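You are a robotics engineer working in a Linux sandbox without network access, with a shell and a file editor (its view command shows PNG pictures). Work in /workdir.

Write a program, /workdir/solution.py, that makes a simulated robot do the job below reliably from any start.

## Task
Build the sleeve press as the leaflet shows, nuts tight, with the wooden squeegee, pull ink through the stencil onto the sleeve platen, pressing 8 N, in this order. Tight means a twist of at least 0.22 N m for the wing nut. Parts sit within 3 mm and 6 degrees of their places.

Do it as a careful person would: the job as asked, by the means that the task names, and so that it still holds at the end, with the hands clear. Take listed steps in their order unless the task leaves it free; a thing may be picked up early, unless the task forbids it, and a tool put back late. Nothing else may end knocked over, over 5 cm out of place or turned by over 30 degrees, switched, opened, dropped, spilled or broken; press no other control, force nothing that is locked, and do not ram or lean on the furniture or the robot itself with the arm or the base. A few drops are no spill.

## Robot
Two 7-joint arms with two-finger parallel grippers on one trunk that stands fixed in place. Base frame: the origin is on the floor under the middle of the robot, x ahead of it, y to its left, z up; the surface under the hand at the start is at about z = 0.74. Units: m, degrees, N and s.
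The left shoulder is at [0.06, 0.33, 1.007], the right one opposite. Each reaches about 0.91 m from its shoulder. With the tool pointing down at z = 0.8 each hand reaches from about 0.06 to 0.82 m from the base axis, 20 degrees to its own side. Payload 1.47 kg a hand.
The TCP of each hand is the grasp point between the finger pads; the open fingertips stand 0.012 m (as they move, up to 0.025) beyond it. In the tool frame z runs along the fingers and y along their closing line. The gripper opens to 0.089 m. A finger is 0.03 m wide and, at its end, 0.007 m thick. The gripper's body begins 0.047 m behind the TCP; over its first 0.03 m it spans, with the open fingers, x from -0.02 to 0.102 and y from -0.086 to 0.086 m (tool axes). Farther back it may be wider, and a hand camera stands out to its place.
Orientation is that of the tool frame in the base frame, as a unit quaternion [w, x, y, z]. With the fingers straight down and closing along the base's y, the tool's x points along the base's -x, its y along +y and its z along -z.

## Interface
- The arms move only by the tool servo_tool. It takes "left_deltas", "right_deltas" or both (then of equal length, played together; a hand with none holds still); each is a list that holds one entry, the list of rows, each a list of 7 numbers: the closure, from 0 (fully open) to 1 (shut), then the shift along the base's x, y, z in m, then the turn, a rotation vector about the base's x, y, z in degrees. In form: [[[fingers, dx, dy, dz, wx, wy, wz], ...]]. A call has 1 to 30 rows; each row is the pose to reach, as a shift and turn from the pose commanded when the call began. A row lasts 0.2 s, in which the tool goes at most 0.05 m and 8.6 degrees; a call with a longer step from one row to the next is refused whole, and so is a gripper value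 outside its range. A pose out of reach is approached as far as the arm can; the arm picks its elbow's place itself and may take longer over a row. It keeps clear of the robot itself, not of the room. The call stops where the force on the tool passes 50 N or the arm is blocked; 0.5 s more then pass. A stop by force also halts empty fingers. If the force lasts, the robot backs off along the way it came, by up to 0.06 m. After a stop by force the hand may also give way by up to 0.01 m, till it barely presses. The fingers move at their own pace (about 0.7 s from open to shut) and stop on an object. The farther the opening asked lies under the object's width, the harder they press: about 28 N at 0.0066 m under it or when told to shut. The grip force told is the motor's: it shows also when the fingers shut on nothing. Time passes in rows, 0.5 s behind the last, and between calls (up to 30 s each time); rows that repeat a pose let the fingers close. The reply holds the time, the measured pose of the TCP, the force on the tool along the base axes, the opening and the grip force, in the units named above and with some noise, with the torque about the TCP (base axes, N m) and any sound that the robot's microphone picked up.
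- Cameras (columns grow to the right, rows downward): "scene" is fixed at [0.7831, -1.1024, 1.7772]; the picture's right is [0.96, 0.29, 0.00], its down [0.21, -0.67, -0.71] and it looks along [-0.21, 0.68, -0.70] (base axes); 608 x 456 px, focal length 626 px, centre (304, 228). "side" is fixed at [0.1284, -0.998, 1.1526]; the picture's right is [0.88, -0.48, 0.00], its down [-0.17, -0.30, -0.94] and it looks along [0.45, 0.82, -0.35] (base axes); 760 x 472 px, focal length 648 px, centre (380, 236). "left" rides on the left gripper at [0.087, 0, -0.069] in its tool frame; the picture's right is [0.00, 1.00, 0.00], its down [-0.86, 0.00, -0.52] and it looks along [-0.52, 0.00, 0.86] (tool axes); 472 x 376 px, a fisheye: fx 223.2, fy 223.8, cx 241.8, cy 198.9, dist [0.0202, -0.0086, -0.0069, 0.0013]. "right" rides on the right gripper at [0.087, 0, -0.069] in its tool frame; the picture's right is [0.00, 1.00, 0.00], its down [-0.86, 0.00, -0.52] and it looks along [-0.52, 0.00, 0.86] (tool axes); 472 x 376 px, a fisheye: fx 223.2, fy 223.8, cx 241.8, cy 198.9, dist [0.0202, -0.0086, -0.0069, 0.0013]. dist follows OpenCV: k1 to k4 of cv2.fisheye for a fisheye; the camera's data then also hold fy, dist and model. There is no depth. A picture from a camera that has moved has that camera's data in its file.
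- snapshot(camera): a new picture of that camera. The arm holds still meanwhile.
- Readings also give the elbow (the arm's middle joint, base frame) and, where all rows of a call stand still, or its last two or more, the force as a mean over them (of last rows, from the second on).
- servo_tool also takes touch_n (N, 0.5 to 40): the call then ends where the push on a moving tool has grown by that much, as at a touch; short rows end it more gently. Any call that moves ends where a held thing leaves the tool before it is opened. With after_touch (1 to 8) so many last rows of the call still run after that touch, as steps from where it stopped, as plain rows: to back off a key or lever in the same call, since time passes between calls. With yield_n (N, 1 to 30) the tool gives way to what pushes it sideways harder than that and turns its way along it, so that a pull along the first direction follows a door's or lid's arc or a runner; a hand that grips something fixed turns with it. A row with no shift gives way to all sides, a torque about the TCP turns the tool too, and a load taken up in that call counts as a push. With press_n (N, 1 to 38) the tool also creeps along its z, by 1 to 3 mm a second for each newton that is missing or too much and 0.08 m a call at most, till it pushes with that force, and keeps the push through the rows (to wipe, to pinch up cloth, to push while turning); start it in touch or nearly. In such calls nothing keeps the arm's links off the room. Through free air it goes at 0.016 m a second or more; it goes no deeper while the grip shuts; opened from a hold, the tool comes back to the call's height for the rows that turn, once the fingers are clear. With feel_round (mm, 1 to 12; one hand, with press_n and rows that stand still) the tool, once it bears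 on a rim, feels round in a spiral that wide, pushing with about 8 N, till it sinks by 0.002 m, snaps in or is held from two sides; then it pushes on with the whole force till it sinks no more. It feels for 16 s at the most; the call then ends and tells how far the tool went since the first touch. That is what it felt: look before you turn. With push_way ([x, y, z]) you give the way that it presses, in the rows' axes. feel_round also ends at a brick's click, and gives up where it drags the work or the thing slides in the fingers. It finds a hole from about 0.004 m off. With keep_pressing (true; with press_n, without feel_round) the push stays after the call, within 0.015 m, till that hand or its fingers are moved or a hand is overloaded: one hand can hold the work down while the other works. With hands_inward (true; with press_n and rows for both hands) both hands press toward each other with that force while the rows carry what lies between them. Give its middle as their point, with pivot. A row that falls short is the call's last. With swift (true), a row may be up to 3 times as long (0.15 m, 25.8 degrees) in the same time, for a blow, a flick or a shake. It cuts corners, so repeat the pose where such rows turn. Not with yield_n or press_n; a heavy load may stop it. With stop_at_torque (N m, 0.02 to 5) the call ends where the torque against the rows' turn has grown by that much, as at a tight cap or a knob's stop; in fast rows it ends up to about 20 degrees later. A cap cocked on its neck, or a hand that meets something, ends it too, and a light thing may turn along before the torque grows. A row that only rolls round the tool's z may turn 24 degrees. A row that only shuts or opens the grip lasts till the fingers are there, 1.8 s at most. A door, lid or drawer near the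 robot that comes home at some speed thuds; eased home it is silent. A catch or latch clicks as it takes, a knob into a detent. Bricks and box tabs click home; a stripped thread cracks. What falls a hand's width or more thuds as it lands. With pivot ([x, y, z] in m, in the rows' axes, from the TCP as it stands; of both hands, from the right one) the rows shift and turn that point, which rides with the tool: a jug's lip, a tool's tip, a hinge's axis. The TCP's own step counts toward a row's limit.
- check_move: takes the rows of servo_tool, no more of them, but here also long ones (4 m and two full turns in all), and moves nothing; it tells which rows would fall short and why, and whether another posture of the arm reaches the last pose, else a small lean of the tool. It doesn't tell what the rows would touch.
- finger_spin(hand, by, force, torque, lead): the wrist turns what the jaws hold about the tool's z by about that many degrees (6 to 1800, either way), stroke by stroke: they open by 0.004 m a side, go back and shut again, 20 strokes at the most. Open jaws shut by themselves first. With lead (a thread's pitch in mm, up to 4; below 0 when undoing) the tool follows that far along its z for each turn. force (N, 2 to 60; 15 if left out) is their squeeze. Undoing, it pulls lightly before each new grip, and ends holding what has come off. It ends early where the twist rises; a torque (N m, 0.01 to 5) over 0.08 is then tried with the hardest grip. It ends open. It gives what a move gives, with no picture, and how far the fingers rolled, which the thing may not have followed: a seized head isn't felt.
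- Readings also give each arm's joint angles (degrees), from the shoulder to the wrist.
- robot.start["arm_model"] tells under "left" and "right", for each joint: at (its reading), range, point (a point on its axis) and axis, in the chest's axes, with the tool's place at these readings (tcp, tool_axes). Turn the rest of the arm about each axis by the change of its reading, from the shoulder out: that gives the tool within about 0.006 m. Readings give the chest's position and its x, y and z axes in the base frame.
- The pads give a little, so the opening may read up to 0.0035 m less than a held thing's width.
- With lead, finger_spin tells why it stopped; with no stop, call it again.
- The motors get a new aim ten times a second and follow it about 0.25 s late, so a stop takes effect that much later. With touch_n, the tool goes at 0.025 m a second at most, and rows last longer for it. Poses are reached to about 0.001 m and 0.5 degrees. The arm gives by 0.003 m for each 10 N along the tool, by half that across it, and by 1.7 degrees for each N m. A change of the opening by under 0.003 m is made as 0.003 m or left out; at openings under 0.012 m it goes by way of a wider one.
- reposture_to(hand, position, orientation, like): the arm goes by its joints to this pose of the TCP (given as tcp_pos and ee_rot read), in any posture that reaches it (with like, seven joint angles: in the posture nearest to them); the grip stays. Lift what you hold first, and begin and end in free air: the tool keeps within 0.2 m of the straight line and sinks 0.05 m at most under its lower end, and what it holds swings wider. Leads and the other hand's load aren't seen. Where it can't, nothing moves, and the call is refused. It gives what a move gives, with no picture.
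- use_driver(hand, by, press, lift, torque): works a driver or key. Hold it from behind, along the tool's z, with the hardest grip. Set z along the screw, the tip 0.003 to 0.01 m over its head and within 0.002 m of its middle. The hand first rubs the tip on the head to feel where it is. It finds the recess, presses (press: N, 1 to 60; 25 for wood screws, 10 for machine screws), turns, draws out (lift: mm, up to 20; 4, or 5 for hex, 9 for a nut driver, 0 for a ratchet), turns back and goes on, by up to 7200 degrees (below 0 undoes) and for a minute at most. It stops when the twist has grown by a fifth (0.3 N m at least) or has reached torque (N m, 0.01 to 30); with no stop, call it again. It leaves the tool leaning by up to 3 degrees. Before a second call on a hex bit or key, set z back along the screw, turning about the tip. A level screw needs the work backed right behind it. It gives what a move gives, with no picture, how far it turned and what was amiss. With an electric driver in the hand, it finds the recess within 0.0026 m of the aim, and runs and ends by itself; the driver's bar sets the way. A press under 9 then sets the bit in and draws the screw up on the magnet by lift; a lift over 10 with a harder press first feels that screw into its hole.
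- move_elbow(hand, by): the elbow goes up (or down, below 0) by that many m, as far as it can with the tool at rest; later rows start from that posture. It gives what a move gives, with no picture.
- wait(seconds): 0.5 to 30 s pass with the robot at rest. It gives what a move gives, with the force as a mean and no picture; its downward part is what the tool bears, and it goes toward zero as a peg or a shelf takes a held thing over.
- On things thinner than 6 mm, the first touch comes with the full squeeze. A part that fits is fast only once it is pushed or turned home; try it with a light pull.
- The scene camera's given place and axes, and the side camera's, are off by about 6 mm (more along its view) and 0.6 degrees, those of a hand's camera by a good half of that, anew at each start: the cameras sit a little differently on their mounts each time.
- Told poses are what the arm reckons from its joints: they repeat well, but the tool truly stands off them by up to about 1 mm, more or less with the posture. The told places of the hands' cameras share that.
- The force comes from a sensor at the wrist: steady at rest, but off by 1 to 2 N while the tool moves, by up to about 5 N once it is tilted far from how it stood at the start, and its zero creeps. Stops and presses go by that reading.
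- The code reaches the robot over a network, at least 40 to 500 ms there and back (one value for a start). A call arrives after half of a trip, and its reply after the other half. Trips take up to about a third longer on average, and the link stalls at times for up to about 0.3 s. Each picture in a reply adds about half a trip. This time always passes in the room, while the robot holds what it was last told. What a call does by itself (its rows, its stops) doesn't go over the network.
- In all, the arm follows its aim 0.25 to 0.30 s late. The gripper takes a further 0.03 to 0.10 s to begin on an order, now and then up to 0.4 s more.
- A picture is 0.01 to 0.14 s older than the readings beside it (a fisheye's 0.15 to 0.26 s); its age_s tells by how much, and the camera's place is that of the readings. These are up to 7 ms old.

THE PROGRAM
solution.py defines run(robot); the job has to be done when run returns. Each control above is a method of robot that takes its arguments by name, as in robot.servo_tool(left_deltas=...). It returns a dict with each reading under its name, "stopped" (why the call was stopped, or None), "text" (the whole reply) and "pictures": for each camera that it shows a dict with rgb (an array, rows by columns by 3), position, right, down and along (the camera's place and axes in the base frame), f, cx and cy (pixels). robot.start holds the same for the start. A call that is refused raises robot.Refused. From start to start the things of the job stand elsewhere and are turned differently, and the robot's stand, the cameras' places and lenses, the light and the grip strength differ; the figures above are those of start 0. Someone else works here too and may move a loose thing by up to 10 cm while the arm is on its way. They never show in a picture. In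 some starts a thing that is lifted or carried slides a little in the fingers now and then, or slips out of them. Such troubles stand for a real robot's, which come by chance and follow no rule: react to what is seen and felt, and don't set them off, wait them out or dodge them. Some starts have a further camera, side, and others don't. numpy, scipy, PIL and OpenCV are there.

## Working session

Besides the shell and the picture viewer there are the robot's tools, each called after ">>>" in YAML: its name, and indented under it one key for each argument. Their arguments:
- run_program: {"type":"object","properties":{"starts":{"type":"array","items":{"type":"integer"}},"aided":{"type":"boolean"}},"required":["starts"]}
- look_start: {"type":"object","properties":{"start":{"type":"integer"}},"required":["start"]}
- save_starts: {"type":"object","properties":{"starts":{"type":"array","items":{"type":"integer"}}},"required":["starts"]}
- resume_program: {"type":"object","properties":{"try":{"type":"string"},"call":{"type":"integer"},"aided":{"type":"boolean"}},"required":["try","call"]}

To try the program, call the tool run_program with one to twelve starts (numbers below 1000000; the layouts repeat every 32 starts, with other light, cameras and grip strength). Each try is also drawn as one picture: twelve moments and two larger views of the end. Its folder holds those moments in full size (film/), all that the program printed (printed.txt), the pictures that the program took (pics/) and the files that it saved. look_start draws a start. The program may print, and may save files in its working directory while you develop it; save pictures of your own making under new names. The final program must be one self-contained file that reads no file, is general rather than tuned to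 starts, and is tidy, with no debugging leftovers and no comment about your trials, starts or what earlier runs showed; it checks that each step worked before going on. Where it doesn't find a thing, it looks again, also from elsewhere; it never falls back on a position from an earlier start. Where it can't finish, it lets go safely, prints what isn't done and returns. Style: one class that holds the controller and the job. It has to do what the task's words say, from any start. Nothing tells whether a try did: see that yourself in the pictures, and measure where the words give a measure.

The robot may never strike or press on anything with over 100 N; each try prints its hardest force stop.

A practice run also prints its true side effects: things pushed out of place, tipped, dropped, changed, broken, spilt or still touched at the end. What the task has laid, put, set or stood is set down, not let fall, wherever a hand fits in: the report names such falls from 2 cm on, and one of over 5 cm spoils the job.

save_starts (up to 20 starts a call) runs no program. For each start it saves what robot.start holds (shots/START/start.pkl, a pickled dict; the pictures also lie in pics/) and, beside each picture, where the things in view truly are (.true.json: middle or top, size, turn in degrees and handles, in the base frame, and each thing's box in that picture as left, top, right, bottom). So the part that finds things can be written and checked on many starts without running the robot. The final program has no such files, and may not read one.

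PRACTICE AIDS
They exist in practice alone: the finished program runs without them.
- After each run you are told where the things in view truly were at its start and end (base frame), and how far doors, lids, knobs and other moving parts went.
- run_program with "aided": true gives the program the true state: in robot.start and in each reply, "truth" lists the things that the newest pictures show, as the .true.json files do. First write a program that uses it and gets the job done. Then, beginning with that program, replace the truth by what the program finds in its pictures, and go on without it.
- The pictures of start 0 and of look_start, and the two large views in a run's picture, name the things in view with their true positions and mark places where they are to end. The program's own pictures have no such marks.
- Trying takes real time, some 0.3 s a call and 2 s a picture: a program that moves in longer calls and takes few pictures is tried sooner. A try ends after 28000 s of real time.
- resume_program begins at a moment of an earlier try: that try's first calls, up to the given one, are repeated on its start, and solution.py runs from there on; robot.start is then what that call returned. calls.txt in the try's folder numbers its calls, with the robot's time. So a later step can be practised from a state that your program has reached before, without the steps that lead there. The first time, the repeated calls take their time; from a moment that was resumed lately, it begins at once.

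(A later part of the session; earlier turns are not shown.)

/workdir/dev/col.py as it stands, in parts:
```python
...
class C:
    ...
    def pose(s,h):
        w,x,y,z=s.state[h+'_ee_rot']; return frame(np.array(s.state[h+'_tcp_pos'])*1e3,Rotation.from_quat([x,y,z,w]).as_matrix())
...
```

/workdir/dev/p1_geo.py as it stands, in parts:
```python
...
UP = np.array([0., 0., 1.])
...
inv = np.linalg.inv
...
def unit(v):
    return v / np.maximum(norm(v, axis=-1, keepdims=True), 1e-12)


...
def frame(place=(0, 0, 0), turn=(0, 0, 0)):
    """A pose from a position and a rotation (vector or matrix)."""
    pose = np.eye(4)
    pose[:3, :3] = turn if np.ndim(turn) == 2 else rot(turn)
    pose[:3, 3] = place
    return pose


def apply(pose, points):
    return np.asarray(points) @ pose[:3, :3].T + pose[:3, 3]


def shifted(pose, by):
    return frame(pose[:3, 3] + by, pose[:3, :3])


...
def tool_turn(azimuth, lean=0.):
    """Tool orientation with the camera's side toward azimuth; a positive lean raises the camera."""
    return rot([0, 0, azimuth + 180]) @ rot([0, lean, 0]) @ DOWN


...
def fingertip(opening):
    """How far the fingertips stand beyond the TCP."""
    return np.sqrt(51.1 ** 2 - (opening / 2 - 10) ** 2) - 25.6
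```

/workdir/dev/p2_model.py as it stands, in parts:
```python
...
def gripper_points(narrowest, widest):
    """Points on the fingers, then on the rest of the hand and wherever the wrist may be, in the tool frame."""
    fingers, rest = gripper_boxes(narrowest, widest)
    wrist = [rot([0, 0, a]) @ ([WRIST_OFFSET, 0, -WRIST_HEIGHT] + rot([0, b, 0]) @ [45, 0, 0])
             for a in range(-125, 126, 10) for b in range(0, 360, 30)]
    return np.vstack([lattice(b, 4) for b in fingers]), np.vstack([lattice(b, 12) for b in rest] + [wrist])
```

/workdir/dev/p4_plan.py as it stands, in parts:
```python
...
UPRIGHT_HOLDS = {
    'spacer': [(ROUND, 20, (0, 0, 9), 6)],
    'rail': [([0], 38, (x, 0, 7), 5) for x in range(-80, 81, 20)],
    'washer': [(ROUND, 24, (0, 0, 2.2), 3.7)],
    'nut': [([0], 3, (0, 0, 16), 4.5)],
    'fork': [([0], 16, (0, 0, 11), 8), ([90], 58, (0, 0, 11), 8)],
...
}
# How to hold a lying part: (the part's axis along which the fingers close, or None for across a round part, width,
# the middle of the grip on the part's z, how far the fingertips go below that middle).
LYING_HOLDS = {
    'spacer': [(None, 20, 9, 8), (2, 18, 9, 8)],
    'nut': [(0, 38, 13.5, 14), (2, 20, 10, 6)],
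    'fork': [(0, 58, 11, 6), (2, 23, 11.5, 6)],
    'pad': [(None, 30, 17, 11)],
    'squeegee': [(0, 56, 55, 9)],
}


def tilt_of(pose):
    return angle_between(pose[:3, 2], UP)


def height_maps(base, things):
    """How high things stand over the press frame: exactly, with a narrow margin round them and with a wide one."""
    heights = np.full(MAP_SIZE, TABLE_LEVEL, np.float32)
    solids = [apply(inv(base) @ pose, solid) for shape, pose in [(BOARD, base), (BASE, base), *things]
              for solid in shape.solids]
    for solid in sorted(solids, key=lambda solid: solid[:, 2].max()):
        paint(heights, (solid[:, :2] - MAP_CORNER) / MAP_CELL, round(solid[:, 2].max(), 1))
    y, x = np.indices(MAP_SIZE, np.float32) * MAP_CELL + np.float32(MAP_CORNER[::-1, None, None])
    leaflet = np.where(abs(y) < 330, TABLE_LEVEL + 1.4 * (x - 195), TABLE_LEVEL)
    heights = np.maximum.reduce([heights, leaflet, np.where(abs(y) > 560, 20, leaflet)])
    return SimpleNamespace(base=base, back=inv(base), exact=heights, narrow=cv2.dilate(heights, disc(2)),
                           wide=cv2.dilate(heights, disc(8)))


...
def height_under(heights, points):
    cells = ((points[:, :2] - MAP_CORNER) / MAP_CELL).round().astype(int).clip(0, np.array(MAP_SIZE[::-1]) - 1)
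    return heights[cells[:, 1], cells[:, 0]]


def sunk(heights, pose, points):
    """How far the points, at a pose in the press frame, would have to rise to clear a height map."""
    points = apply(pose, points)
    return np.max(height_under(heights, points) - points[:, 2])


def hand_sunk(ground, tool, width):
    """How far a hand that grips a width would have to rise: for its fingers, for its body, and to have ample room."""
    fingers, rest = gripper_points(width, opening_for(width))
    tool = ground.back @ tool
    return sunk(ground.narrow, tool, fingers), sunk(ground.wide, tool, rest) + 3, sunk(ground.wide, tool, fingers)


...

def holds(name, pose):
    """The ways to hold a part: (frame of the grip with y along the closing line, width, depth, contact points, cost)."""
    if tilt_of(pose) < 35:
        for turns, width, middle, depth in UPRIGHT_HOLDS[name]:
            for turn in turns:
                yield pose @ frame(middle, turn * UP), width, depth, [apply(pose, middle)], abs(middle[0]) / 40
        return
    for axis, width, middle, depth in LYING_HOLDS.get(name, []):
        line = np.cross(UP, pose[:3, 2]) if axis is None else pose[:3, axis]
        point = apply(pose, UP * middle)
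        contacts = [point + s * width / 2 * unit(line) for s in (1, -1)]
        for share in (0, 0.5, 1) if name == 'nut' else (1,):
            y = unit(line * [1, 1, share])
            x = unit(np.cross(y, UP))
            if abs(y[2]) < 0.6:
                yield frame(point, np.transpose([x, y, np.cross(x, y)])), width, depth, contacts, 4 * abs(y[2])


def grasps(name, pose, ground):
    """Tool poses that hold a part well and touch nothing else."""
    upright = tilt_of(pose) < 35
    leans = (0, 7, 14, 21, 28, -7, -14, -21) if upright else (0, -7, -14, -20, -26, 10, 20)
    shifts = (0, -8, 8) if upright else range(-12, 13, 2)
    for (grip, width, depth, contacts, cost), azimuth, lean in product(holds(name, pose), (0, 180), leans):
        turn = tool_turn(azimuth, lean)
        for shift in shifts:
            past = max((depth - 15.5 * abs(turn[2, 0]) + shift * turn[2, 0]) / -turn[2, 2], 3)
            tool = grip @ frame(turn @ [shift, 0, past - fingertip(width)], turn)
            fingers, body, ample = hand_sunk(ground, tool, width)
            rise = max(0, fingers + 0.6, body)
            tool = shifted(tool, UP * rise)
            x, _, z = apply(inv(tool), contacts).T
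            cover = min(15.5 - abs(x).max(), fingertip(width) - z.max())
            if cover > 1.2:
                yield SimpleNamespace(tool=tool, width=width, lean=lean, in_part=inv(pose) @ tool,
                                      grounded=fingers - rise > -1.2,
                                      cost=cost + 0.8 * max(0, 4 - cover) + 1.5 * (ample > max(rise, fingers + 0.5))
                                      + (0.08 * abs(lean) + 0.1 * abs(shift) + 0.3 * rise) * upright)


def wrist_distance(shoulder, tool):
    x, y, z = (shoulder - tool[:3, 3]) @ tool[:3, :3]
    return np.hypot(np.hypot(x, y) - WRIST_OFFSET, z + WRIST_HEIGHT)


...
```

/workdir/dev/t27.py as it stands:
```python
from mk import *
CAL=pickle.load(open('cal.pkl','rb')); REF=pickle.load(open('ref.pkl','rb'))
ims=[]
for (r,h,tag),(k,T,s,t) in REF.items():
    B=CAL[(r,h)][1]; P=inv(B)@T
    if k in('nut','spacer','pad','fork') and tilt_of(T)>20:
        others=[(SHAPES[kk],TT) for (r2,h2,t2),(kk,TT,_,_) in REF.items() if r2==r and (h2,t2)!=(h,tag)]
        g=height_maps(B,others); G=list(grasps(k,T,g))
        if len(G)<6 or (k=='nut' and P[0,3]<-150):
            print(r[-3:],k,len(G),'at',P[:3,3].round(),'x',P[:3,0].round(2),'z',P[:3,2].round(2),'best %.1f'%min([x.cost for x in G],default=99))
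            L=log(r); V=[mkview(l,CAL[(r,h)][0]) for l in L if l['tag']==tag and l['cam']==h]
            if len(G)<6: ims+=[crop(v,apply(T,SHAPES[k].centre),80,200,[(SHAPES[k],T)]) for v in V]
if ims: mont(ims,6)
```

```bash
cd /workdir
cd dev; python - <<'E'
import re
s=open('p4_plan.py').read()
a=s.index("# How to hold a lying part"); b=s.index("def tilt_of")
s=s[:a]+'''# How to hold a lying part: (the part's axis along which the fingers close, or None for across a round part, width,
# the middle of the grip on the part's z, how far the fingertips go below that middle, how far above it they may end).
LYING_HOLDS = {
    'spacer': [(None, 20, 9, 8, -1.2), (2, 18, 9, 8, 5)],
    'nut': [(0, 38, 13.5, 14, 1), (2, 20, 10, 6, 1)],
    'fork': [(0, 58, 11, 6, 3), (2, 23, 11.5, 6, 3)],
    'pad': [(None, 30, 17, 11, -1.2)],
    'squeegee': [(0, 56, 55, 9, 3)],
}


'''+s[b:]
s=s.replace("""    heights = np.maximum.reduce([heights, leaflet, np.where(abs(y) > 560, 20, leaflet)])
""","""    heights = np.maximum(heights, leaflet)
""")
a=s.index("def holds("); b=s.index("def wrist_distance")
s=s[:a]+'''def holds(name, pose):
    """The ways to hold a part. Each has a frame in the middle of the grip, with y along the closing line."""
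    if tilt_of(pose) < 35:
        for turns, width, middle, depth in UPRIGHT_HOLDS[name]:
            for turn in turns:
                yield SimpleNamespace(frame=pose @ frame(middle, turn * UP), width=width, depth=depth, slack=-1.2,
                                      contacts=[apply(pose, middle)], cost=abs(middle[0]) / 40)
        return
    for axis, width, middle, depth, slack in LYING_HOLDS.get(name, []):
        line = unit(np.cross(UP, pose[:3, 2])) if axis is None else pose[:3, axis]
        point = apply(pose, UP * middle)
        for share in (0, 0.3, 0.55, 1) if name == 'nut' and abs(line[2]) > 0.1 else (1,):
            y = unit(line * [1, 1, share])
            x = unit(np.cross(y, UP))
            if abs(y[2]) < 0.6:
                yield SimpleNamespace(frame=frame(point, np.transpose([x, y, np.cross(x, y)])), width=width,
                                      depth=depth, slack=slack, contacts=point + np.outer([1, -1], line) * width / 2,
                                      cost=4 * abs(y[2]) + 3 * (name == 'nut' and axis == 2))


def grasps(name, pose, ground):
    """Tool poses that hold a part well and touch nothing else."""
    upright = tilt_of(pose) < 35
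    leans = (0, 7, 14, 21, 28, -7, -14, -21) if upright else (0, -7, -14, -20, -26, 10, 20)
    shifts = (0, -8, 8) if upright else range(-12, 13, 2)
    for hold, azimuth, lean, shift in product(holds(name, pose), (0, 180), leans, shifts):
        turn = tool_turn(azimuth, lean)
        past = max((hold.depth - 15.5 * abs(turn[2, 0]) + shift * turn[2, 0]) / -turn[2, 2], 3)
        tool = hold.frame @ frame(turn @ [shift, 0, past - fingertip(hold.width)], turn)
        fingers, body, ample = hand_sunk(ground, tool, hold.width)
        rise = max(0, fingers + 0.6, body)
        tool = shifted(tool, UP * rise)
        x, _, z = apply(inv(tool), hold.contacts).T
        aside, below = 15.5 - abs(x).max(), fingertip(hold.width) - z.max()
        if aside > 1.2 and below > -hold.slack:
            cost = hold.cost + 0.8 * max(0, 4 - min(aside, below)) + 1.5 * (ample > max(rise, fingers + 0.5))
            yield SimpleNamespace(tool=tool, width=hold.width, lean=lean, in_part=inv(pose) @ tool,
                                  grounded=fingers - rise > -1.2,
                                  cost=cost + (0.08 * abs(lean) + 0.1 * abs(shift) + 0.3 * rise) * upright)


def nudges(name, pose, ground):
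    """Strokes of the shut fingers that push a part out of a tight place: (cost, start pose, end pose)."""
    points = apply(pose, SHAPES[name].edge)
    centre, fingers = points.mean(0), gripper_points(0, 0)[0]
    for azimuth in range(0, 360, 15):
        turn = tool_turn(azimuth)
        way = turn[:, 0]
        along, across = ((points - centre) @ turn[:, :2]).T
        start = frame(centre + way * (along[abs(across) < 16].min() - 19), turn)
        start = shifted(start, UP * (1 + max(sunk(ground.narrow, ground.back @ shifted(start, way * k), fingers)
                                             for k in (0, 13, 26))))
        caught = points[abs(across) < 6, 2].max() - start[2, 3] + fingertip(0)
        after = apply(ground.back, points + 22 * way)
        if caught > 2.5 and after[:, 0].min() > TABLE_EDGE and sunk(ground.exact, np.eye(4), after) < 1.5:
            crowd = np.mean(height_under(ground.wide, after) > after[:, 2].min() + 3)
            yield crowd + 1 / caught, start, shifted(start, way * 26)


'''+s[b:]
open('p4_plan.py','w').write(s)
E
python t27.py; (python t25.py 0 > /tmp/t25a.txt & python t25.py 1 > /tmp/t25b.txt; wait); cat /tmp/t25a.txt /tmp/t25b.txt | sort -n | sed 's/\(spac\|rail\|wash\|rise\|plat\|scre\|sque\):[LR]0([01])//g; s/  */ /g' | cut -c1-260
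```

```text
208 nut 654 at [-154. -224.  -10.] x [ 0.87 -0.41 -0.25] z [-0.4  -0.91  0.09] best 0.0
229 nut 423 at [-168. -357.  -10.] x [-0.72  0.61  0.32] z [0.66 0.75 0.05] best 1.6
238 nut 150 at [-175. -288.  -20.] x [0.88 0.06 0.46] z [ 0.04 -1.    0.05] best 4.7
243 nut 129 at [-178. -432.  -22.] x [0.49 0.77 0.41] z [ 0.77 -0.6   0.2 ] best 4.1
243 nut 0 at [ -39. -457.  -13.] x [ 0.86 -0.51 -0.01] z [-0.35 -0.59 -0.73] best 99.0
251 spacer 0 at [-184. -266.  -18.] x [ 0.01 -1.    0.08] z [ 0.98 -0.   -0.21] best 99.0
251 spacer 0 at [-185. -266.  -20.] x [ 0.01 -1.    0.02] z [ 1.    0.01 -0.01] best 99.0
280 nut 372 at [-151. -402.  -10.] x [ 0.27 -0.91  0.32] z [-0.96 -0.28  0.04] best 1.6
285 nut 15 at [-154. -462.  -22.] x [-0.58  0.69  0.44] z [0.81 0.56 0.18] best 5.6
113 nut 396 at [-178. -427.  -22.] x [0.33 0.92 0.24] z [ 0.77 -0.4   0.5 ] best 2.4
130 nut 561 at [-155. -228.  -10.] x [-0.56 -0.73 -0.39] z [-0.8   0.6   0.01] best 0.6
0 5s 14 rail:R7(3) wash:R0(2) wash:R0(2) nut:r-7>69/14(4),R0(0) nut:r-7>69/14(2),L0(0) fork:l-7>69/14(4),R0(0) pad:l-26>58/6(2),L0(0) pad:l-26>58/6(2),L0(0) 
1 6s 14 spac:r-14>64/12(3),L0(0) wash:R0(2) wash:R14(4) nut:l0>0/90(18),l-7>69/14(2),L0(0) nut:r-7>69/14(2),R0(0) fork:l-7>69/14(3),L7(1) pad:l-14>69/7(4),L0(0) pad:l-26>58/6(2),L0(0) 
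2 6s 14 wash:R0(2) wash:R0(2) nut:r-7>69/14(3),R0(0) nut:r-7>69/14(2),L0(0) fork:l-7>69/14(3),L0(0) pad:l-26>46/18(4),L0(0) pad:l-26>58/6(3),L0(0) 
3 5s 14 spac:R7(1) wash:R0(2) wash:R7(3) nut:**FAIL(0,0,0,82) nut:l-7>69/14(2),L0(0) fork:r-26>46/18(4),L0(0) pad:l-26>58/6(2),L0(0) pad:l-26>58/6(2),L0(0) 
4 5s 14 spac:l-14>64/12(3),L0(0) wash:R0(2) wash:R14(3) nut:r-7>69/14(3),R0(0) nut:**FAIL(0,0,0,72) fork:l0>69/22(6),L0(0) pad:l-26>58/6(2),L0(0) pad:l-26>58/8(2),L0(0) 
5 5s 14 spac:L14(2) wash:R0(2) wash:R14(3) nut:r-7>69/14(2),R0(0) nut:r-7>69/14(2),L0(0) fork:l-20>69/14(5),R0(0) pad:l-26>58/6(2),L0(0) pad:r-26>58/8(3),L0(0) 
6 5s 14 spac:l-7>69/14(3),L0(0) spac:R14(2) wash:R0(2) wash:R14(3) nut:r-7>69/14(2),L0(0) nut:r-7>69/14(5),L0(0) fork:l-20>69/16(7),L0(0) pad:l-26>58/6(2),L0(0) pad:l-7>69/14(2),L0(0) 
7 5s 14 rail:R0(2) wash:R0(2) wash:r0>0/0(2),L0(3) nut:r-7>69/14(2),R0(0) nut:l-7>69/14(2),L0(0) fork:l0>69/21(6),L0(0) pad:l-26>46/18(4),L0(0) pad:l-26>58/6(4),L0(0) 
8 5s 14 spac:R14(3) rail:R0(2) wash:R0(2) wash:R14(4) nut:r-7>69/14(4),R0(0) nut:r0>69/21(3),L0(0) fork:r-7>69/14(4),L7(1) pad:l-26>58/6(2),L0(0) pad:l-14>69/7(4),L0(0) 
9 5s 14 wash:R0(2) wash:R14(3) nut:r-7>69/14(2),R0(0) nut:r-7>69/14(2),L0(0) fork:l-7>69/14(3),L0(0) pad:r-14>69/7(4),L0(0) pad:l0>69/21(3),L0(0) 
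10 4s 14 spac:L7(1) spac:r-7>69/14(4),R7(1) rail:R0(4) wash:R0(2) wash:R14(6) nut:r-7>69/14(3),R0(1) nut:r-7>69/14(4),L7(1) fork:l-26>58/19(4),R14(1) pad:**FAIL(0,0,0,118) pad:r-26>58/6(3),L0(0) sque:L21(2)
11 5s 14 spac:r0>69/21(4),L0(0) wash:R0(2) wash:R7(3) nut:r-7>69/14(2),R0(0) nut:r-7>69/14(2),L0(0) fork:l-26>46/18(5),L0(0) pad:l-7>69/14(4),L0(0) pad:l-26>58/6(2),L0(0) 
12 5s 14 wash:R0(2) wash:R0(2) nut:r-7>69/14(2),R0(0) nut:r-7>69/14(3),L0(0) fork:l0>0/90(12),l-7>69/14(3),L0(0) pad:l-14>58/18(3),L0(0) pad:l-26>58/6(2),L0(0) 
13 4s 14 spac:r-26>46/18(6),L7(1) rail:R-7(5) wash:R7(3) wash:r0>0/0(2),L0(3) nut:r-7>69/14(3),L0(0) nut:r-7>69/14(2),L0(1) fork:L0(1) pad:**FAIL(0,0,0,54) pad:l-26>58/6(2),L0(0) 
14 5s 14 spac:R7(1) rail:R-7(5) wash:R7(3) wash:r0>0/0(2),L0(3) nut:r-7>69/14(2),L0(0) nut:l0>0/90(16),l-7>69/14(2),L0(1) fork:l-7>69/14(5),L0(0) pad:l-26>58/6(2),L0(0) pad:l-26>58/6(2),L0(0) 
15 5s 14 spac:L7(1) rail:R0(3) wash:R0(2) wash:R14(3) nut:r-7>69/14(2),R0(0) nut:r0>69/21(3),L0(0) fork:l-7>69/14(3),L0(0) pad:r-20>46/1(1),L0(0) pad:l-26>58/6(4),L0(0) 
16 5s 14 spac:L14(2) rail:R0(2) wash:R0(2) wash:L28(8) nut:l-7>69/14(2),L0(0) nut:r-7>69/14(3),L0(0) fork:l-7>69/14(3),L0(0) plat:L0(4) pad:l-26>58/6(2),L0(0) pad:r-26>58/6(3),L0(0) 
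17 5s 14 spac:R14(2) rail:R0(2) wash:R0(2) wash:R14(3) nut:r-7>69/14(2),R0(0) nut:r0>52/10(4),L14(2) fork:l-7>69/14(5),R7(1) pad:l-20>64/6(3),L0(0) pad:l-7>69/14(2),L0(0) sque:R7(1)
18 6s 14 wash:R0(2) wash:R0(2) nut:l-7>69/14(2),L0(0) nut:r-7>69/14(2),L0(0) fork:R0(1) pad:l-7>69/14(5),L0(0) pad:l-7>69/14(4),L0(0) 
19 5s 14 spac:R7(1) spac:L28(4) rail:R14(5) wash:R7(3) wash:r0>0/0(2),L0(4) nut:r0>0/90(19),r-7>69/14(2),R7(1) nut:**FAIL(0,0,0,56) fork:l-7>69/14(4),L14(1) pad:l-26>58/6(4),L0(0) pad:l-26>58/6(2),L0(0) sque:L7(1)
20 5s 14 wash:R0(2) wash:R0(2) nut:r-26>46/18(8),R0(0) nut:r-7>69/14(3),L0(0) fork:r-14>69/7(4),L0(0) pad:l-26>58/6(2),L0(0) pad:l-7>69/14(2),L0(0) 
21 5s 14 rail:R0(2) wash:R0(2) wash:r0>0/0(2),L0(3) nut:r-26>69/24(6),R0(0) nut:r-7>69/14(3),L0(0) fork:l-7>69/14(3),L0(0) pad:r-14>69/7(4),L0(0) pad:l-26>58/6(2),L0(0) 
22 5s 14 spac:l0>0/90(18),l-7>69/14(2),L0(0) rail:R0(2) wash:R0(2) wash:R14(4) nut:r-7>69/14(2),R0(0) nut:r-7>69/14(3),L0(0) fork:l-7>69/14(3),L7(1) pad:l-26>58/6(2),L0(0) pad:L0(0) 
23 5s 14 spac:l-26>46/18(3),L0(0) rail:R0(3) wash:R0(2) wash:r0>0/0(2),L0(3) nut:r-7>69/14(2),R0(0) nut:**FAIL(0,0,0,82) fork:l0>69/21(7),L0(0) pad:l-26>58/6(4),L0(0) pad:l-26>58/6(2),L0(0) 
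24 5s 14 spac:r-7>69/14(2),R0(0) spac:R14(3) wash:R0(2) wash:R14(4) nut:r-7>69/14(4),R0(0) nut:r-7>69/14(2),L0(0) fork:l0>69/21(4),L7(1) pad:r-26>58/6(2),L0(0) pad:L0(1) 
25 5s 14 rail:R0(2) wash:R0(2) wash:r0>0/0(2),L0(3) nut:r-7>69/14(2),R0(0) nut:r-7>69/14(5),L0(0) fork:l-20>52/18(4),L0(0) pad:l-26>58/6(2),L0(0) pad:l-26>58/6(3),L0(0) 
26 4s 14 spac:R14(3) wash:R0(2) wash:R14(4) nut:r-7>69/14(2),R0(0) nut:r-7>69/14(2),L0(0) fork:l0>69/21(7),L7(1) pad:l-20>64/6(2),L0(0) pad:l-26>58/6(3),L0(0) 
27 6s 14 spac:r-26>46/18(5),R0(0) rail:R7(3) wash:R0(2) wash:R0(2) nut:r-7>69/14(2),R0(0) nut:r-7>69/14(4),L0(0) fork:r-7>69/24(4),L0(0) pad:l-7>69/14(5),L0(0) pad:l-26>52/12(2),L0(0) 
28 6s 14 spac:l-14>64/12(3),R7(1) spac:r-26>46/18(3),L7(1) rail:R7(6) wash:R7(3) wash:r0>0/0(2),L0(4) nut:r-7>69/14(5),R7(1) nut:r-7>69/14(2),L7(1) fork:l-7>69/14(4),L14(1) pad:l-26>58/6(2),L0(0) pad:l-20>20/90(16),r-26>58/6(2),L0(0) sque:L7(1)
29 6s 14 rail:R0(2) wash:R0(2) wash:R0(2) nut:r0>0/90(20),r-7>69/14(2),L0(0) nut:l-26>46/18(3),L0(0) fork:l-7>69/14(5),L0(0) pad:l-26>58/6(3),L0(0) pad:l-20>64/6(2),L0(0) 
30 5s 14 spac:R7(1) wash:R0(2) wash:R7(3) nut:r-26>69/24(6),R0(0) nut:r-7>69/14(2),L0(0) fork:l0>69/21(5),L0(0) pad:r0>69/21(3),L0(0) pad:l-26>58/6(2),L0(0) 
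31 6s 14 spac:R7(1) wash:R0(2) wash:R7(3) nut:r-7>69/14(2),L0(0) nut:l-7>69/14(4),L0(0) fork:l-7>69/14(3),L0(0) pad:l-26>46/18(4),L0(0) pad:l-26>46/18(4),L0(0) 
```

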